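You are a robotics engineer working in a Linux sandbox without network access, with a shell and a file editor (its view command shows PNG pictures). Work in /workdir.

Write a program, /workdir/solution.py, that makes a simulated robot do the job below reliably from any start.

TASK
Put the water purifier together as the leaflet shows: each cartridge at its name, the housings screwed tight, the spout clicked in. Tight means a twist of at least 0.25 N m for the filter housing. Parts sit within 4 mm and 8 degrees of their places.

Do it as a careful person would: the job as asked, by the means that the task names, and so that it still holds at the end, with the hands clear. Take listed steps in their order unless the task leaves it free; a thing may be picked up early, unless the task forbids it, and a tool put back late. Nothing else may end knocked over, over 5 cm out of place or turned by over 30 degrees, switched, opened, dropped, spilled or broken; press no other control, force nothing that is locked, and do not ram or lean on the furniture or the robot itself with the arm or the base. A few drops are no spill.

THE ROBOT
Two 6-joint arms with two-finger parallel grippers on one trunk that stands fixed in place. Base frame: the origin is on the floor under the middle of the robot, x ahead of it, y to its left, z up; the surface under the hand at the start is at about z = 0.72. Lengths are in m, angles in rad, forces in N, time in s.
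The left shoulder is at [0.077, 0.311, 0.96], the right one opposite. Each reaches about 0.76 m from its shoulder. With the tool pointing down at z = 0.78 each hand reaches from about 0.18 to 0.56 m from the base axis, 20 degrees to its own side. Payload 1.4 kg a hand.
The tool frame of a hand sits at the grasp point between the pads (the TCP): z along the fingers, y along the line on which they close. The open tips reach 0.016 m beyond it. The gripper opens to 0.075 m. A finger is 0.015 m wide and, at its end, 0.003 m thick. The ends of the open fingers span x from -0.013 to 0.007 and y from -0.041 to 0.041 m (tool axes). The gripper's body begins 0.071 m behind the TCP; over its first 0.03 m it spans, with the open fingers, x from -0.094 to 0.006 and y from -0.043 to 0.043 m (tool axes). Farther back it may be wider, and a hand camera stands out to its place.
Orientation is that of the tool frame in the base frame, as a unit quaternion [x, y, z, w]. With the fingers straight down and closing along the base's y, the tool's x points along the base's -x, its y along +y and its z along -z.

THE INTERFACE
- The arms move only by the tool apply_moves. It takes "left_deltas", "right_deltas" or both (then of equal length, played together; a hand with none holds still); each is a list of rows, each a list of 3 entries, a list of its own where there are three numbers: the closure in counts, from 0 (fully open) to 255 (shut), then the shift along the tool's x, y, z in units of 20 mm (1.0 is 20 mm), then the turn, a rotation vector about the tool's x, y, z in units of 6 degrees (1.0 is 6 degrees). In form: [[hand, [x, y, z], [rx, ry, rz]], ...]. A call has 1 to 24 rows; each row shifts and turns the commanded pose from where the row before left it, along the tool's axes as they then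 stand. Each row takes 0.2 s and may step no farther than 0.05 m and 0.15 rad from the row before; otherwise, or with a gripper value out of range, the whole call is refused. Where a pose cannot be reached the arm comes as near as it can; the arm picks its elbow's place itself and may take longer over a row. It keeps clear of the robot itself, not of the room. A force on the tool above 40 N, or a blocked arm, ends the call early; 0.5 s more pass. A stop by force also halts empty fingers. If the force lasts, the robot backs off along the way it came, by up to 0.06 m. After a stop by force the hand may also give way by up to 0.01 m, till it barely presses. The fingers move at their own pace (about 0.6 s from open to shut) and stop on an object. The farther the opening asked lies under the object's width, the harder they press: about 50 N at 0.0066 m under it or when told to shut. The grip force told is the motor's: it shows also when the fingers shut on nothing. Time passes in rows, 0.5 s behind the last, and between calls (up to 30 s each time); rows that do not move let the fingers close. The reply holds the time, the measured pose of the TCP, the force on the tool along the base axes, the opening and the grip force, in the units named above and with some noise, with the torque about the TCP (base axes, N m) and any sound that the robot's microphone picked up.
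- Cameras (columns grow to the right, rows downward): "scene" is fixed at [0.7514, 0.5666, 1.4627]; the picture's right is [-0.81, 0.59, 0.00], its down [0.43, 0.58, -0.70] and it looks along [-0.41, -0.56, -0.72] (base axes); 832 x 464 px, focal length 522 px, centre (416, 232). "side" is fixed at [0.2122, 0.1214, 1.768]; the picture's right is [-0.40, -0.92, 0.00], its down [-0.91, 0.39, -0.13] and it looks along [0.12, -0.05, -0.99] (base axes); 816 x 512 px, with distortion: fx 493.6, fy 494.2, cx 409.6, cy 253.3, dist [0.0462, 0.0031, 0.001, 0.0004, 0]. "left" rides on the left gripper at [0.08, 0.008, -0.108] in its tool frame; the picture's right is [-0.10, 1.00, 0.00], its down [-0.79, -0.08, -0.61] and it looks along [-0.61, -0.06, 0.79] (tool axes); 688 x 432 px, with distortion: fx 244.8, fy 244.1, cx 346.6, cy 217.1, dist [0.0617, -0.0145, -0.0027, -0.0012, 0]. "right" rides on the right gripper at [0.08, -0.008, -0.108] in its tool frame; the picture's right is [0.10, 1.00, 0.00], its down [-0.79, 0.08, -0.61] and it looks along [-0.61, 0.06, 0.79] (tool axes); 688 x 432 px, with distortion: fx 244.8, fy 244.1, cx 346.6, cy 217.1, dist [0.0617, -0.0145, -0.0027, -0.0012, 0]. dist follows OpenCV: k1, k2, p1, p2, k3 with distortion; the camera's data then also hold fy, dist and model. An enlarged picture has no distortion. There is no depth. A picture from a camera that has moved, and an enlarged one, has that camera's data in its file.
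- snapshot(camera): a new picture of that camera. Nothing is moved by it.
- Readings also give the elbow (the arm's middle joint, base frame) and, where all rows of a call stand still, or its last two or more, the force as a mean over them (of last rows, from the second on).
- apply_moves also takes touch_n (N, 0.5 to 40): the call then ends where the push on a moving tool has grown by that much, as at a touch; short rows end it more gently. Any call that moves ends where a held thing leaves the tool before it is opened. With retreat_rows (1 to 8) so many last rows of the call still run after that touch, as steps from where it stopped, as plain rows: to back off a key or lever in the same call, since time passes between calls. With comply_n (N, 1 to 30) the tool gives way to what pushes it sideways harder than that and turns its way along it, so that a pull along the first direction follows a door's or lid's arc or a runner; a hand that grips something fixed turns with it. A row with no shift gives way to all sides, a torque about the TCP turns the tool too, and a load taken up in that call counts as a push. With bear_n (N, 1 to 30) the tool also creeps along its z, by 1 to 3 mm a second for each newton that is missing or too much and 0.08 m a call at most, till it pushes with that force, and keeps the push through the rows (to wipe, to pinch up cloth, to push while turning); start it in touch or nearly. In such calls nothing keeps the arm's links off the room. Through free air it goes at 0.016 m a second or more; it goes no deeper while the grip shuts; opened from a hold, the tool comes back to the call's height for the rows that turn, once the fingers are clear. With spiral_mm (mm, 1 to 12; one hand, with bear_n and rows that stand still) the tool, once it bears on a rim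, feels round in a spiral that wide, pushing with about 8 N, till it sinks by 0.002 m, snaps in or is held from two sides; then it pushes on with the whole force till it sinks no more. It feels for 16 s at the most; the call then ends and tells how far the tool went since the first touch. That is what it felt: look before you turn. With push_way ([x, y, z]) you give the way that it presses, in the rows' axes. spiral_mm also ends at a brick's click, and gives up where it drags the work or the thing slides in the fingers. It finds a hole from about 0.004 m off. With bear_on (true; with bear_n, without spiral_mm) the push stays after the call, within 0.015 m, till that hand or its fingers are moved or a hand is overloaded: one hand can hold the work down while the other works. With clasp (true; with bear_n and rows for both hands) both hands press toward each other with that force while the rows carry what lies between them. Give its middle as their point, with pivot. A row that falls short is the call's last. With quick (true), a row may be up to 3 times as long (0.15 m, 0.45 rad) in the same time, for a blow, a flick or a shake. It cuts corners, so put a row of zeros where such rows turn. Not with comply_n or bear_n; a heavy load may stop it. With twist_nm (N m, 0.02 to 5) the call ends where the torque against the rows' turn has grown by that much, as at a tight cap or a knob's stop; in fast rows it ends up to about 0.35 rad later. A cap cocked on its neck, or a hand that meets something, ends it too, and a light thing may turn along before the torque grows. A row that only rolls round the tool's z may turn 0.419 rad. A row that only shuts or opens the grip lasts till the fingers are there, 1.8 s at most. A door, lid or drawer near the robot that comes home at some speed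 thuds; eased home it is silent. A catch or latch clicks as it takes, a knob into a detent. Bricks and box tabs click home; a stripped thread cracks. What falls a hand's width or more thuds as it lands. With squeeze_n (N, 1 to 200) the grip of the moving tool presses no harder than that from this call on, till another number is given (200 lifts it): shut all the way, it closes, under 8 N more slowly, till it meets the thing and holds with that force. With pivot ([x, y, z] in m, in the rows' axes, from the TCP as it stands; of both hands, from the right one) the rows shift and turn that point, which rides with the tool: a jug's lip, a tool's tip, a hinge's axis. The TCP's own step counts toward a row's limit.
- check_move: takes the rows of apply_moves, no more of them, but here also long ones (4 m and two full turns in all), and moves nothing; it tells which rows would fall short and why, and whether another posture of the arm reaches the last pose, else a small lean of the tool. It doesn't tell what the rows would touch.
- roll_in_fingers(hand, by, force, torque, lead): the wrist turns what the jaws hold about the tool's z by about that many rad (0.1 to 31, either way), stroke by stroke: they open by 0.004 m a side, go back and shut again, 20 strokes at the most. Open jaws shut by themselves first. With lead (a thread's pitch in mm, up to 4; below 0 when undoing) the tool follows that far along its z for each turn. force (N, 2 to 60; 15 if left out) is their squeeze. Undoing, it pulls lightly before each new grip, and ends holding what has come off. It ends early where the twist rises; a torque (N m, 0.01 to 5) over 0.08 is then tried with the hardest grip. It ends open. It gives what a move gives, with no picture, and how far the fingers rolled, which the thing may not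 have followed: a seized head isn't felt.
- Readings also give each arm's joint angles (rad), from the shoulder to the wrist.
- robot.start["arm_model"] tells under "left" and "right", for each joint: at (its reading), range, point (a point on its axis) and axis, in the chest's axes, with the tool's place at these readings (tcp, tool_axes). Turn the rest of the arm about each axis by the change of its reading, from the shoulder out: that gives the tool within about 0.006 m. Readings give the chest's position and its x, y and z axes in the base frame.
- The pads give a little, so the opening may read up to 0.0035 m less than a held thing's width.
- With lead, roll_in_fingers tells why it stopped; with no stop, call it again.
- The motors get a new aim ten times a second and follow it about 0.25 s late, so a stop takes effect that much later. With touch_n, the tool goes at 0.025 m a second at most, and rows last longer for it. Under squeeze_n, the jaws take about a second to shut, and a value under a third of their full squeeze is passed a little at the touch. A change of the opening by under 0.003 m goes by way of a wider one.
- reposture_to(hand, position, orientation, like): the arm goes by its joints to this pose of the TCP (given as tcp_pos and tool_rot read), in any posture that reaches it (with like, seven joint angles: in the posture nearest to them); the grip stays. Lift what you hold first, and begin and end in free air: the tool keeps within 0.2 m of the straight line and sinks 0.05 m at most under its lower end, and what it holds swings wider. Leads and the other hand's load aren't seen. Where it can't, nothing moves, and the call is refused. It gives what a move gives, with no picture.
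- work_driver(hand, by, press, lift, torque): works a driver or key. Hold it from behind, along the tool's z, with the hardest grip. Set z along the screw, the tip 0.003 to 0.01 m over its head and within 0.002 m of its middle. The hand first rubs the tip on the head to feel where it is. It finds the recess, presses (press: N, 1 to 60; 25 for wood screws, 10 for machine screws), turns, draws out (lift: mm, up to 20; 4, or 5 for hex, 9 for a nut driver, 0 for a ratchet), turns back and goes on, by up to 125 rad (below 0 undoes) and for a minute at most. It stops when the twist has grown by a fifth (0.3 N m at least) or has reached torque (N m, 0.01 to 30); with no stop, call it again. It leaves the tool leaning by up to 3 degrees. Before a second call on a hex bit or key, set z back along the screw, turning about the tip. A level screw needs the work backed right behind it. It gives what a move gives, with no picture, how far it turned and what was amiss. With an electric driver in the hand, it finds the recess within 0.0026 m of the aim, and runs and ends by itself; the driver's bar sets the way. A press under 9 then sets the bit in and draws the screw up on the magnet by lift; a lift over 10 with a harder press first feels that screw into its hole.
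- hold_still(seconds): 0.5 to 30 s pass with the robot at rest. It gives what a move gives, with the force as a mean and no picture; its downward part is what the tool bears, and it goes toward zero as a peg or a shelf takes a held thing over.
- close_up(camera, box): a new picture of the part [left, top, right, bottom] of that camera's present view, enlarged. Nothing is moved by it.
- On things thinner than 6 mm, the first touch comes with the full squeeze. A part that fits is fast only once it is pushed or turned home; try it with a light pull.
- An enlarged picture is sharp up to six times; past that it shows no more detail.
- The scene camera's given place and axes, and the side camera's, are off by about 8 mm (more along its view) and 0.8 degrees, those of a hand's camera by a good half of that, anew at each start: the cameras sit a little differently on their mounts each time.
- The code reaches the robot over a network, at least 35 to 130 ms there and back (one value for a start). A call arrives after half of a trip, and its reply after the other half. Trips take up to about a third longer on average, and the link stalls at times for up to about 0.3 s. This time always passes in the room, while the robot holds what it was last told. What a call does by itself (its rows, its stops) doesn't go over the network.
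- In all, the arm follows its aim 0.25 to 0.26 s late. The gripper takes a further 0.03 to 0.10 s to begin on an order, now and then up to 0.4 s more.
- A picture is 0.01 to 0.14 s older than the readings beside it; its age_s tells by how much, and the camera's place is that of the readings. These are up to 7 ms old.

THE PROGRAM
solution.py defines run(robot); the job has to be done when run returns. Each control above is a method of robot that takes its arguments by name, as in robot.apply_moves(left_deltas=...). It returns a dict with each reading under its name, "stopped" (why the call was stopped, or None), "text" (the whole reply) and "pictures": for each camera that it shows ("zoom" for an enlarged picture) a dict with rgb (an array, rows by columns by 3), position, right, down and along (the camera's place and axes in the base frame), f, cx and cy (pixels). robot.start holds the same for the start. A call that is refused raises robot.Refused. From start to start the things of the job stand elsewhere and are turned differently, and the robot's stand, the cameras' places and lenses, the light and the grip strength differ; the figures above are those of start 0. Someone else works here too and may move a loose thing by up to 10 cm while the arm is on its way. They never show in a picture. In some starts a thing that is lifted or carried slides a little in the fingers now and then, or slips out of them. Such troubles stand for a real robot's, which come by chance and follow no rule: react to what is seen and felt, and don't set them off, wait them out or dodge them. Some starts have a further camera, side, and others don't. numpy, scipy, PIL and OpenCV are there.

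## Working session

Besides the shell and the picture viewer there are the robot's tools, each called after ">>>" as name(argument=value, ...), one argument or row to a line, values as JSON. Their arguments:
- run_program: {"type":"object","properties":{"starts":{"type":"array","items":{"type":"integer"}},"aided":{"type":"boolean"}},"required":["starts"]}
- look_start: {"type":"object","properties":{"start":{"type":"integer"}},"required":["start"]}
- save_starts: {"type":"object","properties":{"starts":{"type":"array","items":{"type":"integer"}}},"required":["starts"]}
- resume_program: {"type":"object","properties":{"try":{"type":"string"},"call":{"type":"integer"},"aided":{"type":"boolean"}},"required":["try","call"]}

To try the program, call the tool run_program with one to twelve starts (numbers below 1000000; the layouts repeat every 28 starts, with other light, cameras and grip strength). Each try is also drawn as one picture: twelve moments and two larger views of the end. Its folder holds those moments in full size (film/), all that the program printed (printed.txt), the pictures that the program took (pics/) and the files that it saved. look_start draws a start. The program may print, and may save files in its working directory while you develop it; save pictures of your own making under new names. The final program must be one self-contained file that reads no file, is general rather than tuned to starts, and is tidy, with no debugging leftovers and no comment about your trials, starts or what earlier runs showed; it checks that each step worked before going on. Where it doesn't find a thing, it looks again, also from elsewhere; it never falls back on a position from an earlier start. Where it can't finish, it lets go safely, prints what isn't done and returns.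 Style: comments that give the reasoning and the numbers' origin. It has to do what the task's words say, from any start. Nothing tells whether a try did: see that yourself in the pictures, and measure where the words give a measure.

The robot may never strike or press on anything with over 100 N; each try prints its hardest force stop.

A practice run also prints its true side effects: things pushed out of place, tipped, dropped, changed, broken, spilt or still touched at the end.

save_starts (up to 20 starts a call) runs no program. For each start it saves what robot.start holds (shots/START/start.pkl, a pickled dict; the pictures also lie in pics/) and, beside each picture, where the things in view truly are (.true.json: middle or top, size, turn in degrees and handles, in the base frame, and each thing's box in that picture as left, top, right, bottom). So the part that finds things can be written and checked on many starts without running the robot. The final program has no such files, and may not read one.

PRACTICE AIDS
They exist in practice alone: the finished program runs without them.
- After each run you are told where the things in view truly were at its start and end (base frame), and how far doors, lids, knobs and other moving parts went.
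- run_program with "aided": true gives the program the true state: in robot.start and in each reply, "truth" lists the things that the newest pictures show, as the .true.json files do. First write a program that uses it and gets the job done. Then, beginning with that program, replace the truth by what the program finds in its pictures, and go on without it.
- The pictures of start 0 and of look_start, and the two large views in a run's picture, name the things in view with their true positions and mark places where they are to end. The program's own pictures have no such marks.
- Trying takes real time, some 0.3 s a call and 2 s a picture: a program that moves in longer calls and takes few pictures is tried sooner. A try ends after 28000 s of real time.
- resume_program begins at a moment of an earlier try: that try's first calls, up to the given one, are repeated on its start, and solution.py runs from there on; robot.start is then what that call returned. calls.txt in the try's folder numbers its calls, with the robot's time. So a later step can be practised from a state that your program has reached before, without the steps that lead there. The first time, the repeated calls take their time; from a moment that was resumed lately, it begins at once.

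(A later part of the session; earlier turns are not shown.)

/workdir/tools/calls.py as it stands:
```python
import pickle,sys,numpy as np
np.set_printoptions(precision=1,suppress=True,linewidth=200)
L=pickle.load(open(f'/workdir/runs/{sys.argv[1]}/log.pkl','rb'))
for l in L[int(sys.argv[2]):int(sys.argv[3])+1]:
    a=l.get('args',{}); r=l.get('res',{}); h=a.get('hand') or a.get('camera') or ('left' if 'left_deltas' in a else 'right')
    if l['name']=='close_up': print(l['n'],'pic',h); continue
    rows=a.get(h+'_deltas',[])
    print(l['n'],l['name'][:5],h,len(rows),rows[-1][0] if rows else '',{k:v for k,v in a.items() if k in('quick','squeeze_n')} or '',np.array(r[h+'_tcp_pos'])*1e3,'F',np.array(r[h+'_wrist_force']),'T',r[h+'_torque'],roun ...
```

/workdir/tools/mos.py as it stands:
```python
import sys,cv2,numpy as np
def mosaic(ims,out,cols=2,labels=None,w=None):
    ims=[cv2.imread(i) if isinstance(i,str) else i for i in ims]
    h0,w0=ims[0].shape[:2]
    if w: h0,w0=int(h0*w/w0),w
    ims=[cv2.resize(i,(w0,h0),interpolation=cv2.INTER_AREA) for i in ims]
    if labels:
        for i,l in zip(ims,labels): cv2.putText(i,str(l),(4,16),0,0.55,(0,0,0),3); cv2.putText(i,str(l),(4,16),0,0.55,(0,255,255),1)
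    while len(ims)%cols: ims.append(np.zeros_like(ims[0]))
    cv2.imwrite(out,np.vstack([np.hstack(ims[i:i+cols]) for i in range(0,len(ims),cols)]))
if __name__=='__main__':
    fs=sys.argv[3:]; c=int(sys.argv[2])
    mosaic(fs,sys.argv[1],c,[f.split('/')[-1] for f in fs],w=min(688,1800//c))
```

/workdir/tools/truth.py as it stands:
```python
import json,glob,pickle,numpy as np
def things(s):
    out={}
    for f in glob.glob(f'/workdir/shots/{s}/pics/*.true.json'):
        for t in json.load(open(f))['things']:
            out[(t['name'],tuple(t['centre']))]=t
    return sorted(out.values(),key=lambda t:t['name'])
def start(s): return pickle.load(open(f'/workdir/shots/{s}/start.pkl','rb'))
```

```bash
cd /workdir; cat src/80_eyes.py src/30_view.py; grep -n "class Spout" -A95 src/20_shapes.py
```

```text
# ---------------------------------------------------------------- seeing

class Eyes:
    """Keeps track of where the base and the parts are."""

    def __init__(self, link):
        self.link, self.chart = link, Map()
        self.arms = [Arm(link, name) for name in SIDE]
        self.lenses = {arm: View(arm, link.readings["pictures"][arm.name]) for arm in self.arms}
        self.base = Part("base", BASE)
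        self.rings = [Part("seal ring", RING, RING_GRIP, "red", floors=TABLE + np.array([0.002, 0.016, BASE.top]))
                      for _ in range(3)]
        self.cartridges = [Part(name + " cartridge", CARTRIDGES[name], CARTRIDGE_GRIP, colour, (0, 90))
                           for name, colour in (("sediment", "white"), ("carbon", "black"), ("mineral", "green"))]
        self.plugs = [Part("end plug", PLUG, PLUG_GRIP, "yellow", (0, 53, 117)) for _ in range(3)]
        self.housings = [Part("housing", HOUSING, HOUSING_GRIP, "blue", (0, 90.7)) for _ in range(3)]
        self.spout = Part("spout", STORED_SPOUT, SPOUT_GRIP, "chrome")
        self.parts = self.rings + self.cartridges + self.plugs + self.housings + [self.spout]
        self.fixtures, self.vacated, self.bare, self.tours = [], [], None, 0
        self.tried, self.shunned = [], []

    def tool(self, arm):
        return self.chart.tool(arm.side, arm.q)

    def where(self, part):
        if part.holder:
            return self.tool(part.holder) @ part.in_hand
        if part.mark:
            return part.mark.pose
        return None if part.seat is None else self.base.mark.pose @ part.seat

    def known(self, *but):
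        """The things whose place is known, with their poses."""
        placed = [(part, self.where(part)) for part in [self.base] + self.parts if part not in but]
        return [(part, at) for part, at in placed if at is not None]

    def picture(self, arm, points=None):
        """An enlarged picture that takes in these points of the room, or all but the lens's rim."""
        lens = self.lenses[arm]
        size, middle = lens.size * 0.884, lens.size * [0.5, 0.442]
        if points is not None:
            pixels = lens.pixels(carry(inverse(self.tool(arm) @ self.chart.on_hand(lens)), points))
            low, high = np.clip(pixels.min(0) - 12, 0, lens.size), np.clip(pixels.max(0) + 12, 0, lens.size)
            size = lens.size * np.clip(((high - low) / lens.size).max(), 0.22, 0.884)
            middle = np.clip((low + high) / 2, size / 2, lens.size - size / 2)
        box = [int(edge) for edge in (*(middle - size / 2), *(middle + size / 2))]
        view = View(arm, self.link.call("close_up", camera=arm.name, box=box)["pictures"]["zoom"])
        view.hide_hand(inverse(self.chart.on_hand(view)), 0.0015 if self.chart.fingers else 0.007)
        return view

    def screens(self, view, part, at):
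        """What may hide a part that has this pose in the view's camera frame."""
        back, middle = inverse(self.chart.camera(view)), carry(at, part.shape.middle)
        found = []
        for where, solids, bore in (screen for other, there in self.known(part) for screen in other.shape.screens(back @ there)):
            (radius, bottom, _), top = solids[0], solids[-1][2]
            centre = carry(where, Z * (bottom + top) / 2)
            wide = math.hypot(radius, (top - bottom) / 2) / length(centre) + (part.shape.reach + 0.02) / length(middle)
            if length(unit(centre) - unit(middle)) < 1.2 * wide:
                found.append((where, solids, bore))
        return found

    def sight(self, view, part, at, spread, slip=0.008, merit=lambda fit: fit.support):
        """Fit a part near the pose where it is expected in the camera frame, or return None."""
        shape, screens = part.shape, self.screens(view, part, at)
        pixel = shape.distance(inverse(at)[:3, 3]) / view.f

        def starts():
            yield view.vote(shape, at, 0.003, screens)
            slid = view.slide(shape, at, slip, screens)[0]
            # From coarse to fine, beginning at 4 mm, for when the part is also turned.
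            rough = view.fit(shape, slid, spread, screens, np.geomspace(np.clip(0.004 / pixel, 4, 24), 4, 4))
            if rough:
                yield view.vote(shape, rough.pose, 0.002, screens)
            if not rough or best is None or best.support > 0.5:
                yield view.vote(shape, best.pose if best and best.support > 0.65 else slid, 0.006, screens)

        best = None
        for start in starts():
            fit = view.fit(shape, start, spread, screens)
            if fit and fit.count >= (20 if shape is BASE else 10) and (best is None or merit(fit) > merit(best)):
                best = fit
                if merit(fit) > shape.plain:
                    break
        return best if best and best.support > shape.plain - 0.2 else None

    def sight_mark(self, view, part, mark):
        at, spread = self.chart.expect(view, mark.pose, mark.spread + spread_of(0.03, 0.003))
        sighting = self.sight(view, part, at, spread, min(0.02, 2 * math.sqrt(spread[3, 3] + spread[4, 4])))
        note("observe", part.name, sighting and (round(sighting.support, 2), sighting.count), view=view,
             shape=part.shape, at=sighting.pose if sighting else at, screens=self.screens(view, part, at))
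        return sighting

    def observe(self, view, part):
        """Add what the view shows of a thing that lies about; if it has moved, start it afresh."""
        mark = part.mark
        sighting = self.sight_mark(view, part, mark)
        if sighting is None:
            return False
        at, spread = self.chart.expect(view, mark.pose, mark.spread)
        surprise = sighting.weighed(at, spread)[0]
        note("  surprise", round(surprise, 1), "shift", (sighting.pose[:3, 3] - at[:3, 3]) * 1e3)
        if surprise > 6:
            part.mark = resting(part.shape, mark.pose, 0.01)
        self.chart.add(view, part.mark, sighting)
        return True

    def observe_held(self, view, part, widely):
        """One picture hardly tells a part's tilt from its distance, so the fit is weighed against the
        pose in which the pads took it, unless it has clearly slid or pivoted between them."""
        on_hand, pad = self.chart.on_hand(view), part.grip.pad
        into = both(on_hand[:3, :3].T) @ lever_effect(part.grasp[:3, 3] - pad)
        firm = into @ spread_of([0.012, 0.03, 0.02], [0.0018, 0.0015, 0.0018]) @ into.T
        loose = into @ spread_of([0.012, 0.15, 0.02], [0.005, 0.0015, 0.005]) @ into.T
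        grasp, best = inverse(on_hand) @ part.grasp, None

        # Chrome has false edges all over, so the spout needs more proof of having moved.
        doubt, pivot = (0.22, 0.5) if part is self.spout else (0.08 if widely else 0.15, 1)

        def merit(fit):
            return fit.support - min(doubt, 0.006 * fit.weighed(grasp, firm)[0] ** 2)

        moves = [(0, angle) for angle in (0.12, -0.12, 0.25, -0.25)]
        if widely:
            slides = 0.012 - np.arange(0, 0.03 + 0.45 * min(part.shape.height, 0.13), 0.012)
            moves += [(slide, angle) for angle in (0, 0.3, -0.3) for slide in slides if abs(slide) > 0.006]
        slipped = [pose(about_y(pivot * angle), pad) @ shifted(part.grasp, -pad) @ pose(at=Z * slide) for slide, angle in moves]
        for guess in [part.in_hand] + slipped:
            fit = self.sight(view, part, inverse(on_hand) @ guess, 2 * firm, merit=merit)
            if fit and (best is None or merit(fit) > merit(best)):
                best, near = fit, inverse(on_hand) @ guess
            if best and merit(best) > part.shape.plain - (0.08 if widely else 0.15):
                break
        before = part.in_hand
        if best:
            surprise, at = best.weighed(grasp, firm)
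            if surprise > (4 if widely else 5.5):
                at = best.weighed(near, loose)[1]
                part.grasp = on_hand @ at
            part.in_hand = on_hand @ at
        note("held", part.name, best and (round(best.support, 2), best.count, round(surprise, 1),
             difference(part.in_hand, before) * 1e3), view=view,
             shape=part.shape, at=inverse(on_hand) @ part.in_hand, screens=self.screens(view, part, inverse(on_hand) @ part.in_hand))
        return best is not None

    def look(self, arm, points, things, widely=False):
        """Take a picture of the points and bring these things up to date. Returns those seen."""
        view = self.picture(arm, points)
        seen = [part for part in things if part.holder and self.observe_held(view, part, widely)]
        seen += [part for part in things if part.mark and self.observe(view, part)]
        if view.sightings:
            self.chart.solve()
        view.forget()
        return seen


def resting(shape, at, doubt, floor_doubt=0.004):
    """A landmark for a thing that rests near this pose, the doubts (m) being how far off it may be."""
    if shape is BASE:
        return Landmark(upright(at[0, 3], at[1, 3], TABLE, heading(at[:3, 0])),
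                        spread_of([0.0005, 0.0005, 0.2], [doubt, doubt, 0.0002]))
    if stands(at):
        return Landmark(at if shape is STORED_SPOUT else pose(swing(at[:3, 2], Z) @ at[:3, :3], at[:3, 3]),
                        spread_of([0.015, 0.015, 0.2], [doubt, doubt, floor_doubt]))
    return Landmark(at, spread_of(0.1, [doubt, doubt, floor_doubt]))


def stands(at):
    return bool(at[2, 2] > 0.996)


def widened(points, margin):
    return np.vstack([points + way * margin for way in np.vstack([np.eye(3), -np.eye(3)])])


def corners(shape, at, margin=0.0):
    """Points that span a shape."""
    balls = moved_balls(at, shape.balls())
    return widened(balls[:, :3], balls[:, 3:] + margin)
# ---------------------------------------------------------------- fitting shapes to pictures

# In log RGB an edge's step does not depend on the brightness or the colour of the light.
LOG = np.log(np.arange(256, dtype=np.float32) + 12)


def sample(image, pixels):
    """Bilinear samples at an (n, m, 2) array of pixels."""
    pixels = np.asarray(pixels, np.float32)
    return cv2.remap(image, pixels[..., 0], pixels[..., 1], cv2.INTER_LINEAR, borderMode=cv2.BORDER_REPLICATE)


def expected_part(changes, steps):
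    """The part of each change in colour that goes the expected way, or its size if any way will do."""
    ones = np.ones(3, np.float32)
    return np.where(steps.any(-1), (changes * np.float32(steps)) @ ones, np.sqrt((changes * changes) @ ones))


class Sighting:
    """A shape's pose in a camera frame, and how firmly the edges hold it there.

    For another pose, root @ difference(other, pose) + offset is the misfit in standard deviations.
    support is the share of the shape's visible edge points that found an edge; count their number.
    """

    def __init__(self, found, root, offset, support, count):
        self.pose, self.root, self.offset, self.support, self.count = found, root, offset, support, count

    def misfit(self, other):
        return self.root @ difference(other, self.pose) + self.offset

    def weighed(self, expected, spread):
        """How many standard deviations it lies from an expected pose, and the best pose between the two."""
        misfit = self.misfit(expected)
        pull = np.linalg.solve(self.root @ spread @ self.root.T + np.eye(6), misfit)
        return math.sqrt(misfit @ pull), nudged(expected, -spread @ self.root.T @ pull)


class View:
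    """One picture of a hand camera."""

    def __init__(self, arm, picture):
        self.arm, self.q, self.opening = arm, arm.q, arm.opening
        rough = np.array([picture["right"], picture["down"], picture["along"]]).T
        left, _, right = np.linalg.svd(rough)
        self.mount = inverse(forward(arm.side, self.q)[0]) @ pose(left @ right, picture["position"])
        self.f, self.centre = picture["f"], np.array([picture["cx"], picture["cy"]]) - 0.5
        self.rgb = np.ascontiguousarray(picture["rgb"], np.uint8)
        self.size = np.array(self.rgb.shape[1::-1])
        self.hidden, self.classes, self.edges, self.sightings, self.play = None, None, {}, [], np.zeros(6)

    def forget(self):
        """Free the picture; the sightings stay."""
        self.rgb = self.hidden = self.classes = self.edges = None

    def pixels(self, points):
        return self.centre + self.f * points[..., :2] / np.maximum(points[..., 2:], 1e-3)

    def blurred(self, width, rows=ALL, columns=ALL):
        return cv2.GaussianBlur(cv2.LUT(self.rgb[rows, columns], LOG), (0, 0), width)

    def probe(self, spots, width):
        """Log colours at an (n, m, 2) array of pixels, blurring only the part of the picture they span."""
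        flat = spots.reshape(-1, 2)
        low = np.clip(flat.min(0) - 3 * width - 1, 0, self.size - 2).astype(int)
        high = np.clip(flat.max(0) + 3 * width + 2, low + 2, self.size).astype(int)
        return sample(self.blurred(max(width, 0.7), slice(low[1], high[1]), slice(low[0], high[0])), spots - low)

    def hide_hand(self, tool, margin):
        """Mask the gripper, given the tool's pose in the camera frame and a margin in m."""
        mask = np.zeros(self.rgb.shape[:2], np.uint8)
        for polygon in Fingers(self.opening).outlines():
            corners = np.clip(self.pixels(carry(tool, polygon)), -9000, 9000).round().astype(np.int32)
            cv2.fillPoly(mask, [corners], 1)
            cv2.polylines(mask, [corners], True, 1, int(2 * margin * self.f / length(tool[:3, 3])) + 3)
        self.hidden = mask > 0

    def shows(self, pixels, masked=True):
        inside = ((pixels > 3) & (pixels < self.size - 4)).all(-1)
        if not masked:
            return inside
        at = np.clip(pixels.round(), 0, self.size - 1).astype(int)
        return inside & ~self.hidden[at[..., 1], at[..., 0]]

    def outline(self, shape, at, blockers, thin=1):
        """The shape's visible edge points: own coordinates, pixels, picture normals, colour steps."""
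        eye = inverse(at)[:3, 3]
        # An outline hardly changes while the eye moves by a fiftieth of its distance.
        if shape not in self.edges or length(eye - self.edges[shape][0]) > 0.02 * shape.distance(eye):
            self.edges[shape] = eye, shape.edges(eye, 4 * shape.distance(eye) / self.f)
        own, tangents, normals, steps = (column[::thin] for column in self.edges[shape][1])
        points = carry(at, own)
        pixels = self.pixels(points)
        along = unit(self.pixels(points + 1e-4 * tangents @ at[:3, :3].T) - pixels)
        out = self.pixels(points + 1e-4 * normals @ at[:3, :3].T) - pixels
        across = np.stack([along[:, 1], -along[:, 0]], 1)
        across *= np.where((across * out).sum(1) < 0, -1, 1)[:, None]
        keep = self.shows(pixels, not isinstance(shape, Fingers)) & (points[:, 2] > 0.02)
        for where, solids, bore in blockers:
            back, margin = inverse(where), 0.0003 if bore else 0.0012
            keep &= ~pierces(back[:3, 3], carry(back, points), [(r + margin, a, b) for r, a, b in solids], 0, 0.99,
                             max(bore - margin, 0))
        return own[keep], pixels[keep], across[keep], steps[keep]

    def profiles(self, pixels, across, steps, reach, pitch, blur):
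        """Offsets along the normals, the slope of the expected kind there, and where it peaks."""
        offsets = np.arange(-reach - pitch, reach + 1.01 * pitch, pitch)
        along = np.stack([-across[:, 1], across[:, 0]], 1)[:, None]
        spots = pixels[:, None] + offsets[:, None] * across[:, None]
        profile = sum(np.split(self.probe(np.vstack([spots + k * along for k in (-1.2, 0, 1.2)]), blur), 3)) / 3
        slope = (profile[:, 2:] - profile[:, :-2]) / (2 * pitch)
        score = expected_part(slope, steps[:, None])
        peak = np.zeros(score.shape, bool)
        # Grain alone gives slopes of up to about 0.01 a pixel.
        peak[:, 1:-1] = (score[:, 1:-1] >= score[:, 2:]) & (score[:, 1:-1] > np.maximum(score[:, :-2], 0.012))
        return offsets[1:-1], score, peak

    def find_edges(self, pixels, across, steps, reach):
        """Offset along each normal to the best edge of the expected kind, and whether there is one."""
        pitch = max(0.5, reach / 10)
        offsets, score, peak = self.profiles(pixels, across, steps, reach, pitch, reach / 7)
        merit = peak * np.sqrt(np.clip(score, 0, 0.25)) * np.exp(-(offsets / reach) ** 2)
        best, row = np.clip(merit.argmax(1), 1, len(offsets) - 2), np.arange(len(pixels))
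        before, top, after = score[row, best - 1], score[row, best], score[row, best + 1]
        vertex = np.clip(0.5 * (before - after) / np.minimum(before - 2 * top + after, -1e-9), -1, 1)
        return offsets[best] + pitch * vertex, merit.max(1) > 0

    def vote(self, shape, at, reach, blockers=()):
        """Shift the shape by up to reach (m), also in depth, to where most of its points have an edge.

        Faint edges count like strong ones, which tells the right one among close parallel edges.
        """
        own, pixels, across, steps = self.outline(shape, at, blockers)
        if len(own) < 8:
            return at
        points = carry(at, own)
        middle = points.mean(0)
        wide = reach * self.f / middle[2]
        ticks = np.linspace(-reach, reach, 1 + 2 * min(10, math.ceil(wide / 1.3)))
        grid = np.stack(np.meshgrid(ticks, ticks, np.linspace(-reach, reach, 5)), -1).reshape(-1, 3)
        shifts = grid[np.hypot(grid[:, 0], grid[:, 1]) <= reach] @ np.array([X, Y, unit(middle)])
        offsets, score, peak = self.profiles(pixels, across, steps, wide + 4, 0.5, 0.7)
        votes = cv2.GaussianBlur(peak * np.minimum(score / 0.04, 1), (9, 1), 2.0)
        index = np.clip((shifts @ self.pull(points, across).T - offsets[0]) * 2 + 0.5, 0, len(offsets) - 1)
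        scores = votes[np.arange(len(own)), index.astype(int)].sum(1) * (1 - 0.1 * (shifts ** 2).sum(1) / reach ** 2)
        return shifted(at, shifts[scores.argmax()])

    def pull(self, points, across):
        """Pixels that edge points go along their normals for each metre that they are shifted."""
        return np.column_stack([across, -(across * points[:, :2]).sum(1) / points[:, 2]]) * self.f / points[:, 2:]

    def slide(self, shape, at, reach, blockers=(), steps_out=8):
        """Shift the shape across the picture, by up to reach (m), to where its edges fit best.

        Returns the pose and a score between -1 and 1.
        """
        _, pixels, across, steps = self.outline(shape, at, blockers, 2)
        if len(pixels) < 8:
            return at, 0.0
        depth = carry(at, shape.middle)[2]
        pitch = max(1.0, reach * self.f / depth / steps_out)
        ticks = np.arange(-steps_out, steps_out + 1) * pitch
        shifts = np.stack(np.meshgrid(ticks, ticks), -1).reshape(-1, 2)
        shifts = shifts[np.hypot(*shifts.T) <= reach * self.f / depth + 1]
        spots, gap = np.float32(pixels + shifts[:, None]), np.float32(across * max(1.2, pitch))
        rise = np.subtract(*np.split(self.probe(np.vstack([spots + gap, spots - gap]), 0.7 * pitch), 2))
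        scores = np.clip(expected_part(rise, steps) / 0.15, -1, 1).mean(1)
        best = scores.argmax()
        return shifted(at, np.append(shifts[best] * depth / self.f, 0)), float(scores[best])

    def fit(self, shape, guess, spread, blockers=(), reaches=(4, 3, 2, 2)):
        """Fit the shape's pose in the camera frame. spread: 6 x 6 covariance of the guess."""
        at, prior = guess, np.zeros((7, 7))
        # A seventh unknown is how far blur and sharpening push all edges outwards (pixels).
        prior[:6, :6], prior[6, 6], swell = np.linalg.inv(spread), 1 / 0.3 ** 2, 0.0
        for reach in reaches:
            own, pixels, across, steps = self.outline(shape, at, blockers)
            if len(own) < 8:
                return None
            offsets, found = self.find_edges(pixels, across, steps, reach)
            targets = pixels + offsets[:, None] * across
            # Neighbouring edge points err alike, so many of them tell little more than 25 do.
            noise = 0.35 * math.sqrt(max(1.0, found.sum() / 25))
            for width in (reach / 2, reach / 4, reach / 4):
                points = carry(at, own)
                errors = ((self.pixels(points) - targets) * across).sum(1) + swell
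                pull = self.pull(points, across)
                effect = np.column_stack([cross(points - at[:3, 3], pull), pull, np.ones(len(own))])
                weighted = effect * (found / (1 + (errors / width) ** 2) / noise ** 2)[:, None]
                information, slope = weighted.T @ effect, weighted.T @ errors
                step = -np.linalg.solve(information + prior, slope + prior @ np.append(difference(at, guess), swell))
                at, swell, slope = nudged(at, step[:6]), swell + step[6], slope + information @ step
        link = information[:6, 6] / (information[6, 6] + prior[6, 6])
        slope = slope[:6] - link * (slope[6] + prior[6, 6] * swell)
        values, vectors = np.linalg.eigh(information[:6, :6] - np.outer(link, information[6, :6]))
        roots = np.sqrt(np.maximum(values, 1e-3))
        good = found & (np.abs(errors) < np.maximum(1.0, 0.00022 * self.f / points[:, 2]))
        return Sighting(at, roots[:, None] * vectors.T, vectors.T @ slope / roots, good.mean(), int(good.sum()))


159:class Spout(Lathe):
160-    """Stem and sleeve on the z axis, and a tube that arches over towards -y. Only its edges
161-    between the heights low and high are fitted."""
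162-
163-    tube, arch, shank, tail, plain = 0.004, 0.028, 0.169, 0.012, 0.75
164-
165-    def __init__(self, low=-1.0, high=1.0):
166-        super().__init__([(0.005, 0, 0.0155), (0.00875, 0.0155, 0.048)], [0.0005, 0.0015], ANY_STEP)
167-        self.height, self.middle, self.reach = self.shank + self.arch + self.tube, Z * 0.12, 0.12
168-        self.low, self.high = low, high
169-
170-    def blocks(self, at):
171-        return super().blocks(at) + [
172-            block(at, 0, 0, 0, self.shank, self.tube),
173-            block(at @ pose(at=-Y * self.arch), 0, self.arch, self.shank - self.tail, self.height, self.tube)]
174-
175-    def balls(self):
176-        points = np.vstack([np.outer(np.arange(0.005, 0.05, 0.012), Z), next(self.centre_line(0.012))])
177-        return np.column_stack([points, [self.radius] * len(points)])
178-
179-    def probes(self):
180-        shank = np.outer(np.arange(0.03, self.shank, 0.012), Z)
181-        return shank, np.vstack([circle(0.016, z, 1)[0][::2] for z in shank[::2, 2]])
182-
183-    def centre_line(self, spacing):
184-        """Points and tangents of the tube."""
185-        angle = np.arange(0, math.pi, max(spacing, 0.002) / self.arch)
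186-        out = np.stack([0 * angle, np.cos(angle), np.sin(angle)], 1)
187-        top, end = Z * self.shank, Z * self.shank - Y * 2 * self.arch
188-        pieces = [line(Z * (self.solids[-1][2] + 0.004), top, X, spacing)[:2],
189-                  (top + self.arch * (out - Y), cross(X, out)), line(end, end - Z * self.tail, X, spacing)[:2]]
190-        return map(np.vstack, zip(*pieces))
191-
192-    def edges(self, eye, spacing):
193-        points, tangents = self.centre_line(spacing)
194-        sight = eye - points
195-        out = unit(cross(tangents, sight))
196-        # Where the tube runs along the line of sight it has no clear outline.
197-        across = np.abs((unit(sight) * tangents).sum(1)) < 0.97
198-        tube = joined([((points + way * self.tube * out, tangents, way * out), ANY_STEP, across) for way in (-1, 1)])
199-        # The chamfered collar on top of the sleeve is its plainest feature.
200-        radius, top = 0.00895, self.solids[-1][2]
201-        collar = joined([(circle(radius - inset, top - 0.0015 + inset, spacing * 0.6), ANY_STEP, ALL) for inset in (0, 0.0015)])
202-        columns = [np.vstack(three) for three in zip(super().edges(eye, spacing), collar, tube)]
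203-        points, to_tail = columns[0], Y * 2 * self.arch
204-        keep = (points[:, 2] > self.low) & (points[:, 2] < self.high)
205-        keep &= ~pierces(eye, points, [(self.tube + 0.0005, top + 0.004, self.shank)], 0, 0.96)
206-        keep &= ~pierces(eye + to_tail, points + to_tail, [(self.tube + 0.001, self.shank - self.tail - 0.003, self.shank + 0.01)], 0, 0.8)
207-        return [column[keep] for column in columns]
208-
209-
210-class StoredSpout(Spout):
211-    """The spout as it comes: its stem in a square block, sagging towards the arch."""
212-
213-    half_width, deep, sag = 0.02, 0.019, 0.023
214-
215-    def __init__(self):
216-        super().__init__(low=0.02)
217-
218-    def stance(self, tilt, yaw, floor):
219-        return upright(0, 0, TABLE + 0.013, yaw) @ pose(about_x(self.sag))
220-
221-    def blocks(self, at):
222-        return super().blocks(at) + [block(at, self.half_width, self.half_width, -0.005, self.deep)]
223-
224-    def edges(self, eye, spacing):
225-        sides = []
226-        for rot in about_x(-self.sag) @ about_z(np.arange(4) * math.pi / 2):
227-            ends = [rot @ [self.half_width, way * 0.9 * self.half_width, self.deep] for way in (-1, 1)]
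228-            edge = line(*ends, rot[:, 0], spacing * 0.6)
229-            sides.append((edge, ANY_STEP, ~pierces(eye, edge[0], self.solids + [(self.tube, 0, self.shank)], 0, 1)))
230-        return [np.vstack(pair) for pair in zip(super().edges(eye, spacing), joined(sides))]
231-
232-
233-class Base:
234-    """Origin in the middle of the footprint, x towards the spout's socket, the labels at -y."""
235-
236-    half_length, half_width, corner, bevel, top = 0.1397, 0.0547, 0.0186, 0.0029, 0.03
237-    necks = [(-0.098, 0.008), (-0.014, 0.008), (0.07, 0.008)]
238-    neck_radius, neck_bore, neck_chamfer, neck_top, neck_floor = 0.02352, 0.01935, 0.001, 0.044, 0.0311
239-    peg_radius, peg_top = 0.005, 0.05
240-    socket, socket_radius, socket_bore, socket_top = (0.1219, 0.032), 0.0095, 0.00607, 0.0499
241-    squares, square_half = [(-0.04495, -0.03995), (0.03905, -0.03995)], (0.0052, 0.00683)
242-    middle, reach, plain = Z * top, 0.15, 0.85
243-    to_wood = unit([0.5, -0.1, -0.85])
244-
245-    def distance(self, eye):
246-        return 1.4 * abs(eye[2] - self.top)
247-
248-    def screens(self, at):
249-        posts = [(centre, self.neck_radius, self.neck_top) for centre in self.necks]
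250-        posts.append((self.socket, self.socket_radius, self.socket_top))
251-        return [(at @ upright(*centre, 0), [(radius, self.top, top)], 0) for centre, radius, top in posts]
252-
253-    def blocks(self, at):
254-        slab = block(at, self.half_length - self.corner, self.half_width - self.corner, 0, self.top, self.corner)
```

```bash
cd /workdir; cat tools/off.py; ls runs/032_start60 | head -20; ls runs/032_start60/pics | tail -30; python3 tools/calls.py 032_start60 735 778
```

```text
import sys,glob,pickle,os,numpy as np,cv2,types,importlib.util
sys.path.insert(0,'/workdir/tools')
from mos import mosaic
from truth import things
_src=''.join(open(f).read() for f in sorted(glob.glob('/workdir/src/*.py')))+open('/workdir/tools/harness.py').read()
_f='/workdir/view/sol_%s.py'%os.path.basename(sys.argv[0]).replace('.py','').replace('-','x'); open(_f,'w').write(_src); exec(compile(_src,_f,'exec'),globals())
def getlog(run): return pickle.load(open(f'/workdir/runs/{run}/log.pkl','rb'))
def state_at(run,n):
    return next(l['res'] for l in getlog(run)[n::-1] if l and 'time_s' in l.get('res',{}))
def offline(run,name):
    r=types.SimpleNamespace(start=None,log=[]); J=restore(f'/workdir/runs/{run}/ck_{name}.pkl',r)
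    n=int([l for l in open(f'/workdir/runs/{run}/notes.txt') if 'CHECKPOINT '+name+' ' in l][0].split()[0]); J.link.readings=state_at(run,n); return J
def zooms(run):
    "call number -> picture dict"
    L=getlog(run); E=[l for l in L if l and l['name']=='close_up' and 'res' in l]
    fs=sorted(glob.glob(f'/workdir/runs/{run}/pics/*_zoom.png'),key=lambda f:int(f.split('/')[-1].split('_')[0]))[-len(E):]
    return {e['n']:(e,f) for e,f in zip(E,fs)}
class FakeArm:
    def __init__(s,st,h): s.side=SIDE[h]; s.name=h; s.link=s; s.readings=st
    reading=Arm.reading; q=Arm.q; opening=Arm.opening
def oldview(run,n,J=None,_c={}):
    if run not in _c: _c[run]=zooms(run),getlog(run)
    e,f=_c[run][0][n]; c=dict(e['res']['pictures']['zoom']); c['rgb']=cv2.imread(f)[...,::-1].copy()
    st=next(l['res'] for l in _c[run][1][n::-1] if l and 'time_s' in l.get('res',{}))
    v=View(FakeArm(st,e['args']['camera']),c); v.hide_hand(inverse(J.chart.on_hand(v) if J else v.mount),.0015 if J else .007); return v
def draw(v,items,sc=1):
    im=cv2.resize(v.rgb[...,::-1].copy(),None,fx=sc,fy=sc,interpolation=cv2.INTER_CUBIC).copy()
    for shape,at,*bl in items:
        own,px,ac,st=v.outline(shape,at,bl[0] if bl else ())
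        if len(px)==0: continue
        off,ok=v.find_edges(px,ac,st,2); ok&=abs(off)<1.2
        for p,k in zip((px+.5)*sc-.5,ok): cv2.circle(im,tuple((p*8).round().astype(int).tolist()),8,(0,255,0) if k else (255,0,255),-1,cv2.LINE_AA,3)
    return im
def crop(v,items,at,r,size=400):
    u=v.pixels(at); k=r*v.f/at[2]; sc=int(np.clip(round(size/2/k),1,6)); im=draw(v,items,sc)
    return cv2.resize(cv2.getRectSubPix(im,(int(2*k*sc),)*2,tuple(map(float,(u+.5)*sc))),(size,size),interpolation=cv2.INTER_AREA)
calls.txt
film
film.png
fit_0018.jpg
fit_0020.jpg
fit_0023.jpg
fit_0029.jpg
fit_0039.jpg
fit_0040.jpg
fit_0047.jpg
fit_0055.jpg
fit_0057.jpg
fit_0060.jpg
fit_0063.jpg
fit_0073.jpg
fit_0074.jpg
fit_0078.jpg
fit_0084.jpg
fit_0085.jpg
fit_0086.jpg
730_zoom.json
730_zoom.png
741_zoom.json
741_zoom.png
751_zoom.json
751_zoom.png
761_zoom.json
761_zoom.png
772_zoom.json
772_zoom.png
784_zoom.json
784_zoom.png
792_zoom.json
792_zoom.png
798_zoom.json
798_zoom.png
805_zoom.json
805_zoom.png
811_zoom.json
811_zoom.png
814_zoom.json
814_zoom.png
828_zoom.json
828_zoom.png
829_zoom.json
829_zoom.png
833_zoom.json
833_zoom.png
836_zoom.json
836_zoom.png
735 apply right 16 37  [ 264.  -565.3  954.5] F [ 3.4 -3.6  1.2] T [0.02, 0.12, -0.06] 63.7  
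736 apply right 2 173 {'squeeze_n': 200} [ 264.  -565.7  954.9] F [ 2.1 -4.1  1.2] T [0.03, 0.09, -0.06] 23.6  
737 apply right 5 173  [ 265.9 -565.9  955.1] F [-2.4  3.6 -1.7] T [-0.02, -0.13, 0.04] 23.6  
738 repos right 0   [ 265.8 -566.1  955.4] F [-0.8 -0.2 -0.1] T [0.0, 0.0, 0.02] 23.6  
739 pic right
740 apply right 12 173  [ 297.6 -556.6  901. ] F [-1.4  0.2  2.2] T [0.05, -0.03, 0.02] 23.6  
741 apply right 6 173  [ 302.2 -555.2  887.9] F [-1.2 -0.5  2.4] T [-0.04, 0.11, 0.01] 23.6  
742 apply right 2 255 {'squeeze_n': 50} [ 302.2 -555.   887.8] F [-0.8  0.3  3.8] T [0.0, 0.18, -0.03] 7.7  
743 apply right 10 255  [ 300.  -553.7  930.8] F [-1.1  0.  -6.9] T [-0.16, 0.09, -0.02] 7.7  
744 apply right 14 255  [ 466.5 -322.9  951.9] F [-7.  -9.7 -1.4] T [-1.63, 0.1, 0.17] 8.9  
745 repos right 0   [ 465.7 -330.8  953.5] F [-1.4 -0.9 -3.6] T [-0.4, -0.16, 0.09] 7.8  
746 pic right
747 apply right 8 255  [ 465.2 -330.1  955.7] F [ 1.3 -1.9 -4. ] T [-0.42, -0.17, 0.02] 7.9  stopped in row 8 (right hand): the arm was blocked; the comm
748 repos left 0   [ 304.8  411.6 1013.1] F [-0.6 -0.6 -1. ] T [0.0, 0.02, -0.04] 25.9  
749 repos right 0   [ 464.4 -332.8  955.6] F [ 0.3 -1.  -3.5] T [-0.27, -0.13, 0.0] 7.8  
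750 apply right 8 255  [ 466.8 -319.3  953.4] F [ -7.9 -10.2  -1.3] T [-1.74, 0.14, 0.02] 8.5  
751 repos right 0   [ 465.5 -327.4  955.2] F [-0.5 -1.2 -0.8] T [-0.31, -0.07, 0.0] 7.7  
752 pic right
753 apply right 8 255  [ 464.6 -318.9  953.1] F [ 4.8 -9.9  1.9] T [-1.76, 0.11, 0.0] 8.9  
754 repos right 0   [ 463.6 -326.6  953.3] F [-0.7 -1.5 -2.7] T [-0.31, -0.1, 0.03] 7.6  
755 pic right
756 apply right 22 255  [ 464.3 -320.   935.4] F [ -1.  -11.9   4.7] T [-1.78, -0.01, 0.15] 8.6  
757 apply right 9 255  [ 464.7 -319.9  934.9] F [ -7.9 -11.2   0.9] T [-1.69, 0.07, 0.01] 8.6  
758 apply right 9 255  [ 466.6 -314.3  935.8] F [ -5.2 -12.    0.7] T [-1.92, -0.18, 0.27] 8.4  
759 apply right 10 255  [ 466.6 -314.2  934. ] F [  0.4 -10.7   5.1] T [-1.78, 0.17, 0.01] 8.2  
760 apply right 9 255  [ 466.9 -313.8  934.7] F [ -6.5 -12.2   1.4] T [-1.77, 0.17, -0.07] 8.2  
761 apply right 10 255  [ 466.8 -313.5  935.1] F [ -5.2 -10.9   2. ] T [-1.77, 0.17, -0.12] 8.2  
762 apply right 10 255  [ 466.7 -313.3  935.2] F [-3.3 -9.8  2. ] T [-1.79, 0.21, -0.03] 8.2  
763 apply right 10 255  [ 466.7 -312.9  935.4] F [-5.  -9.9  1.6] T [-1.77, 0.21, -0.06] 8.2  
764 apply right 10 255  [ 466.7 -312.7  935.4] F [ -5.8 -11.4   2.1] T [-1.74, 0.26, -0.1] 8.3  
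765 apply right 10 255  [ 466.3 -313.3  933.7] F [ -2.3 -10.3   5.2] T [-1.78, 0.21, -0.06] 8.2  
766 apply right 9 255  [ 466.3 -313.1  933.9] F [ -1.4 -10.7   3.9] T [-1.73, 0.24, -0.04] 8.2  
767 apply right 10 255  [ 466.3 -313.   933.7] F [ -2.  -11.7   4. ] T [-1.77, 0.26, -0.06] 8.2  
768 apply right 10 255  [ 466.2 -313.   933.6] F [ -3.5 -10.2   2.6] T [-1.73, 0.25, -0.09] 8.2  
769 pic right
770 pic right
771 apply right 9 255  [ 469.1 -310.2  948. ] F [-1.3 -7.9 -4.2] T [-1.8, -0.04, -0.22] 8.3  
772 repos right 0   [ 467.2 -317.8  947.6] F [-0.5 -2.4 -1.4] T [-0.31, 0.01, 0.01] 8.1  
773 pic right
774 apply right 8 255  [ 468.4 -310.8  951.9] F [-0.6 -7.9 -2.7] T [-1.66, 0.12, -0.18] 8.3  
775 repos right 0   [ 465.9 -318.3  951.4] F [ 0.1 -2.1 -2.1] T [-0.32, 0.01, -0.02] 7.8  
776 pic right
777 apply right 22 255  [ 469.8 -310.7  936. ] F [ -1.  -10.1   4. ] T [-1.74, 0.02, 0.11] 8.5  
778 apply right 8 255  [ 471.1 -310.5  935.9] F [ -7.8 -10.3   0.1] T [-1.7, 0.11, -0.05] 8.5  
```

```bash
cd /workdir; cat src/86_plan.py src/82_hands.py
```

```text
# ---------------------------------------------------------------- planning

# One carry: the part is taken with the tool at take (in the part's frame), counts from then on as
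# turned, is held by its grip's hold of that number, and goes to the pose place with the tool at put.
Carry = collections.namedtuple("Carry", "cost part arm take turned hold place put to_goal")
END_OVER_END = pose(about_x(math.pi), Z * 0.1)
LIFT, SET_DOWN_COST = 0.04, 1.2


class Planner(Survey):
    """Chooses arm and hold, and a place to set a part down where one hold cannot do it all."""

    # How far (m) the fingers may brush what is next to a part.
    brush = 0.0

    def around(self, arm, part, at):
        """The obstacles of a hand that holds the part at this pose. What the part stands in or on
        is no wider than the part, so it is not in the fingers' way."""
        return [(frame, sizes) for frame, sizes in self.obstacles(arm, part, parked=True)
                if sizes[0] or length((frame - at)[:2, 3]) > 0.008]

    def strain(self, arm, part, at, tools, shifts=(0,), spare=0.008):
        """For a stack of tool poses at a part, the cost of going through these shifts of them with
        the fingers this much wider than the part."""
        on_tool, blocks = hand_balls(part.grip.width + spare), self.around(arm, part, at)
        costs = np.zeros(len(tools))
        for by in shifts:
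            alive = np.flatnonzero(np.isfinite(costs))
            if len(alive):
                q = self.chart.joints(arm.side, shifted(tools, by)[alive])
                # Postures near one in which an attempt has failed cost more, so that the next one differs.
                shun = sum(np.exp(-((q - old) ** 2).sum(1) / 0.15) for other, old in self.shunned if other is arm)
                costs[alive] = np.maximum(costs[alive], shun + ease(q, self.clearance(arm, q, on_tool, blocks) + self.brush))
        # Beyond the sides of the work place lie other people's things, so the wrist had better stay high there.
        _, y, z = carry(tools, [-0.044, 0, -0.13]).T
        return costs + 2 * ((abs(y) > 0.52) & (z < TABLE + 0.14))

    def blindness(self, part, at, tools):
        """The cost of having a fitted part between the camera and the foot of this one."""
        blocks = [one for other, where in self.known(part) if other.seat is not None and length((where - at)[:2, 3]) > 0.02
                  for one in other.shape.blocks(where)]
        foot, cameras = at[:3, 3] + Z * 0.015, carry(tools, [0.08, 0, -0.108])
        lines = foot + np.linspace(0.1, 0.8, 8)[:, None] * (cameras - foot)[..., None, :]
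        return 1.5 * np.clip(1 - gaps(lines, np.zeros(8), blocks).min(-1) / 0.01, 0, 2)

    def approaches(self, arm, part, at, tools):
        """The open hand comes and goes along its fingers or upright: the cost and the shift of the better way."""
        ways = np.array([-tools[:, :3, 2], np.tile(Z, (len(tools), 1))]) * part.grip.stand_off
        costs = np.array([self.strain(arm, part, at, tools, (way, way / 2)) for way in ways])
        return costs.min(0), ways[(costs[1] < costs[0] - 0.1).astype(int), np.arange(len(tools))]

    def table(self, part, at, spins, shifts, spare=0.008):
        """For each arm, hold and spin of the part about its axis: the cost of holding it there and
        after these shifts, and the cost of getting there. Also the tool poses."""
        tools = at @ spins @ part.grip.holds[:, None]
        holding, coming = np.full((2, 2, *tools.shape[:2]), np.inf)
        for k, arm in enumerate(self.arms):
            alive = (leeway(backward(arm.side, tools)) > 0) & (tools[..., 2, 2] < 0.1) & (abs(tools[..., 2, 1]) < 0.7)
            holding[k, alive] = self.strain(arm, part, at, tools[alive], shifts, spare)
            alive = np.isfinite(holding[k])
            coming[k, alive] = self.approaches(arm, part, at, tools[alive])[0]
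        return holding, coming, tools

    def options(self, part, at, rise=LIFT, fitting=False):
        """For each arm and hold, the cost and the tool pose of the best way to have the part at this
        pose and to take it straight up by rise."""
        *costs, tools = self.table(part, at, SPINS[:1] if part is self.spout else SPINS, (0, Z * rise, Z * rise / 2))
        # Fingers that close on a slant roll a lying part away.
        costs = np.maximum(*costs) + 3 * tools[..., 2, 1] ** 2
        if fitting:
            costs += part.grip.fitting_costs[:, None] + self.blindness(part, at, tools)
        return costs.min(2) + part.grip.costs, tools[np.arange(len(tools)), costs.argmin(2)]

    def spots(self, room, count):
        """Places on the table that are flat and free within this radius, spread over the work space."""
        grid = Grid(0.004)
        free = self.bare.copy()
        for x, y, radius in self.vacated:
            free = np.maximum(free, radius - np.hypot(grid.x - x, grid.y - y))
        flat = (free > room) & (grid.x > 0.22) & (grid.x < 0.6) & (abs(grid.y) < 0.45)
        if not flat.any():
            return []
        points = np.column_stack([grid.x[flat], grid.y[flat], np.full(flat.sum(), TABLE + 0.01)])
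        blocks = self.fixtures + TRUNK + [one for part, at in self.known() if not part.holder
                                          for one in part.shape.blocks(at)]
        gap = gaps(points, np.zeros(len(points)), blocks, 0.1) - room
        merit = np.minimum(free[flat] - room, 0.02) + 0.3 * gap - 0.06 * np.hypot(points[:, 0] - 0.33, points[:, 1])
        merit[gap < 0.005] = -np.inf
        chosen = []
        while len(chosen) < count and merit.max() > -np.inf:
            chosen.append(points[merit.argmax()] * [1, 1, 0])
            merit[np.hypot(*(points - chosen[-1])[:, :2].T) < 0.06] = -np.inf
        return chosen

    def rests(self, part, lying):
        """Poses in which the part could be set down, each with its options."""
        if lying and len(part.tilts) == 1:
            return []
        if part is self.spout:
            # It stands nowhere but in its socket, where it can wait turned.
            poses = self.base.mark.pose @ upright(*BASE.socket, SPOUT_SEAT) @ SPINS[1:]
            return [(at, *self.options(part, at, fitting=True)) for at in poses]
        if lying:
            poses = [shifted(part.shape.stance(math.radians(part.tilts[1]), yaw, TABLE), spot)
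                     for spot in self.spots(max(0.6 * part.shape.reach, 0.025), 4) for yaw in np.arange(8) * math.pi / 4]
        else:
            poses = [upright(x, y, TABLE) for x, y, _ in self.spots(part.shape.radius + 0.008, 12)]
        return [(at, *self.options(part, at)) for at in poses]

    def starts(self, part):
        """The ways to take a part: its frame's turn, and for each arm and hold the cost and the tool's pose."""
        if part.holder:
            costs = np.full((2, len(part.grip.holds)), np.inf)
            costs[self.arms.index(part.holder), part.hold] = 0
            return [(np.eye(4), costs, np.array([part.grip.holds] * 2))]
        at, found = self.where(part), []
        for turned in (np.eye(4), END_OVER_END)[:1 + (part in self.cartridges)]:
            costs, tools = self.options(part, at @ turned)
            found.append((turned, costs, inverse(at) @ tools))
        return found

    def easiest(self, parts, goal, rise):
        kind = parts[0]
        starts = [(part, *start) for part in parts for start in self.starts(part) if np.isfinite(start[1]).any()]
        # An end is a pose, for each arm and hold the cost from there on and the tool's pose, and whether it is the goal.
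        final = [] if goal is None else [(goal, *self.options(kind, goal, rise, fitting=True), True)]
        best, rests, ends = None, [], final
        for lying, good in ((None, 2.4), (False, 7), (True, 0)):
            if lying is not None:
                rests += self.rests(kind, lying) if starts else []
                for _ in range(3):
                    onward = np.min([costs for _, costs, _, _ in ends], 0) if final else None
                    ends = final + [(at, costs + SET_DOWN_COST + ((costs + onward).min() if final else 0), tools, False)
                                    for at, costs, tools in rests]
            for (part, turned, taking, takes), (place, putting, puts, to_goal) in itertools.product(starts, ends):
                total = taking + putting
                arm, hold = np.unravel_index(total.argmin(), total.shape)
                if total[arm, hold] < (best.cost if best else np.inf):
                    best = Carry(total[arm, hold], part, self.arms[arm], takes[arm, hold], turned, hold,
                                 place, puts[arm, hold], to_goal)
            if best and best.cost < good:
                break
        return best

    def plan(self, parts, goal=None, rise=LIFT):
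        """The first carry of the easiest way to get one of these like parts to a pose, or else to any
        place of rest."""
        for self.brush in (0, 0.004, 0.008):
            best = self.easiest(parts, goal, rise)
            if best:
                note("PLAN", best.part.name, best.cost, best.arm.name, math.degrees(best.part.grip.leans[best.hold]),
                     best.to_goal, best.place[:3, 3], round(math.degrees(heading((inverse(self.base.mark.pose) @ best.place)[:3, 0]))), best.place[2, 2], self.brush)
                return best
        raise Trouble(f"no hand can take the {parts[0].name} to its place")


# ---------------------------------------------------------------- moving

def lookout(side, bearing, out, yaw):
    """A tool pose above everything on the table: bearing (degrees outwards) and distance from the
    shoulder, and the hand's yaw. Far out the arm keeps this height only with the hand tilted."""
    swung = about_z(math.radians(bearing) * side)
    rot = swung @ about_y(-np.interp(out, [0.2, 0.3, 0.42], [0.05, 0.1, 0.26])) @ hand_axes(math.radians(yaw) * side)
    return pose(rot, shoulder(side) + swung @ [out, 0, 0.05])


PARKED = (25, 0.27, 0)
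# Heights above which a hand clears the parts on the table, and a carried part the boards.
OVER_PARTS, OVER_BOARDS = TABLE + 0.16, TABLE + 0.065


class Hands(Eyes):
    """Takes the hands to things without touching others."""

    def obstacles(self, arm, *but, parked=False):
        """All that is in an arm's way; the other arm is where it is now, or where it parks."""
        blocks = self.fixtures + [one for part, at in self.known(*but) if part.holder is not arm
                                  for one in part.shape.blocks(at)]
        for other in self.arms:
            if other is not arm:
                q = self.chart.joints(other.side, lookout(other.side, *PARKED)) if parked else other.q
                centres, radii = arm_balls(other.side, q, WHOLE_HAND, self.chart)
                blocks += [block(pose(at=at), 0, 0, -radius, radius, radius) for at, radius in zip(centres, radii)]
        return blocks

    def held_by(self, arm):
        return next((part for part in self.parts if part.holder is arm), None)

    def over_bare_table(self, points):
        """Whether no board lies within 0.02 m of the places under these points."""
        if self.bare is None:
            return False
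        cells = np.clip((points[..., :2] - Grid.corner) / 0.004, 0, np.array(self.bare.shape) - 1).astype(int)
        return self.bare[cells[..., 0], cells[..., 1]] > 0.02

    def clearance(self, arm, q, on_tool, blocks):
        """Least gap for each of a stack of joint readings; for the gripper's body the boards count as a floor."""
        centres, radii = arm_balls(arm.side, q, on_tool, self.chart)
        body = slice(2 * len(FINGER_BALLS), 2 * len(FINGER_BALLS) + len(BODY_BALLS))
        heights = centres[..., 2] - radii - TABLE
        heights[..., body] -= np.where(self.over_bare_table(centres[..., body, :]), 0.008, 0.024)
        least = np.minimum(gaps(centres, radii, blocks), heights).min(-1)
        # The robot keeps clear of itself by its motors' readings, not by where the hand truly is.
        return np.minimum(least, gaps(*arm_balls(arm.side, q, on_tool), TRUNK).min(-1))

    def travel(self, arm, goal, opening=None):
        """Go to a tool pose through free air: up, across, and down."""
        held = self.held_by(arm)
        on_tool = hand_balls(max(arm.opening, opening or 0))
        if held:
            on_tool = np.vstack([on_tool, held.carried_balls()])
        clearance = functools.partial(self.clearance, arm, on_tool=on_tool, blocks=self.obstacles(arm))

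        def upwards(tool):
            balls = moved_balls(tool, on_tool)
            need = (OVER_BOARDS if held else OVER_PARTS) - (balls[:, 2] - balls[:, 3]).min()
            count = 1 + max(0, round(need / 0.03)) * (length((self.tool(arm) - goal)[:3, 3]) > 0.06)
            q = self.chart.joints(arm.side, shifted(tool, np.outer(np.arange(count) * 0.03, Z)))
            gap = clearance(q)
            free = (leeway(q) > 0.05) & (gap > min(gap[0], 0.015) - 0.003)
            return list(q[:1 + np.append(free[1:], False).argmin()])

        up, down = upwards(self.tool(arm)), upwards(goal)
        if leeway(down[0]) < 0:
            raise Trouble("a place is out of reach")
        way = up[1:] + find_way(clearance, up[-1], down[-1])
        note("travel", arm.name, len(up), len(way), len(down), goal[:3, 3])
        if opening and opening < arm.opening - 0.004:
            # The fingers narrow only now that they are clear of what they were at.
            arm.follow(way, rest=0)
            arm.set_opening(opening)
            way = way[-1:]
        elif opening:
            arm.ask_opening(opening)
        arm.follow(way + down[-2::-1])

    def park(self, arm):
        goal = lookout(arm.side, *PARKED)
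        if length((self.tool(arm) - goal)[:3, 3]) > 0.06:
            self.travel(arm, goal)

    def make_room(self, arm):
        for other in self.arms:
            if other is not arm:
                self.park(other)

    def glide(self, arm, goals, pace=0.012, **options):
        """Go to a tool pose, or through a stack of them, along straight lines."""
        tools = [self.tool(arm)]
        for goal in np.reshape(goals, (-1, 4, 4)):
            start, step = tools[-1], difference(goal, tools[-1])
            count = 1 + int(max(length(step[3:]) / 0.02, length(step[:3]) / 0.12))
            tools += [nudged(start, step * (k + 1) / count) for k in range(count)]
        path = self.chart.joints(arm.side, np.array(tools[1:]))
        if leeway(path).min() < min(-0.1, leeway(arm.q)) or (path < LOW).any() or (path > HIGH).any():
            raise Trouble("a place is out of reach")
        arm.follow(list(path), pace, **options)

    def settle(self, arm, goal, point, way, tolerance, tries=12):
        """Bring a point of the tool exactly to where the goal pose has it."""
        step = difference(goal, self.tool(arm))
        if length(carry(goal, point) - carry(self.tool(arm), point)) > 0.008 or length(step[:3]) > 0.05:
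            self.glide(arm, goal, 0.006)
        before = carry(self.tool(arm), point) - carry(goal, point)
        calls = len(self.link.robot.log)
        arm.settle(self.chart.joints(arm.side, goal), point, way, tolerance, tries)
        note("settle", before * 1e3, "->", (carry(self.tool(arm), point) - carry(goal, point)) * 1e3,
             np.degrees(difference(self.tool(arm), goal)[:3]), len(self.link.robot.log) - calls)

    def over(self, part, place, height=0.0):
        """The tool pose that has the held part on the axis of this pose, and this high above it."""
        now = self.where(part)
        return pose(swing(now[:3, 2], place[:3, 2]) @ now[:3, :3], place[:3, 3] + Z * height) @ inverse(part.in_hand)
```

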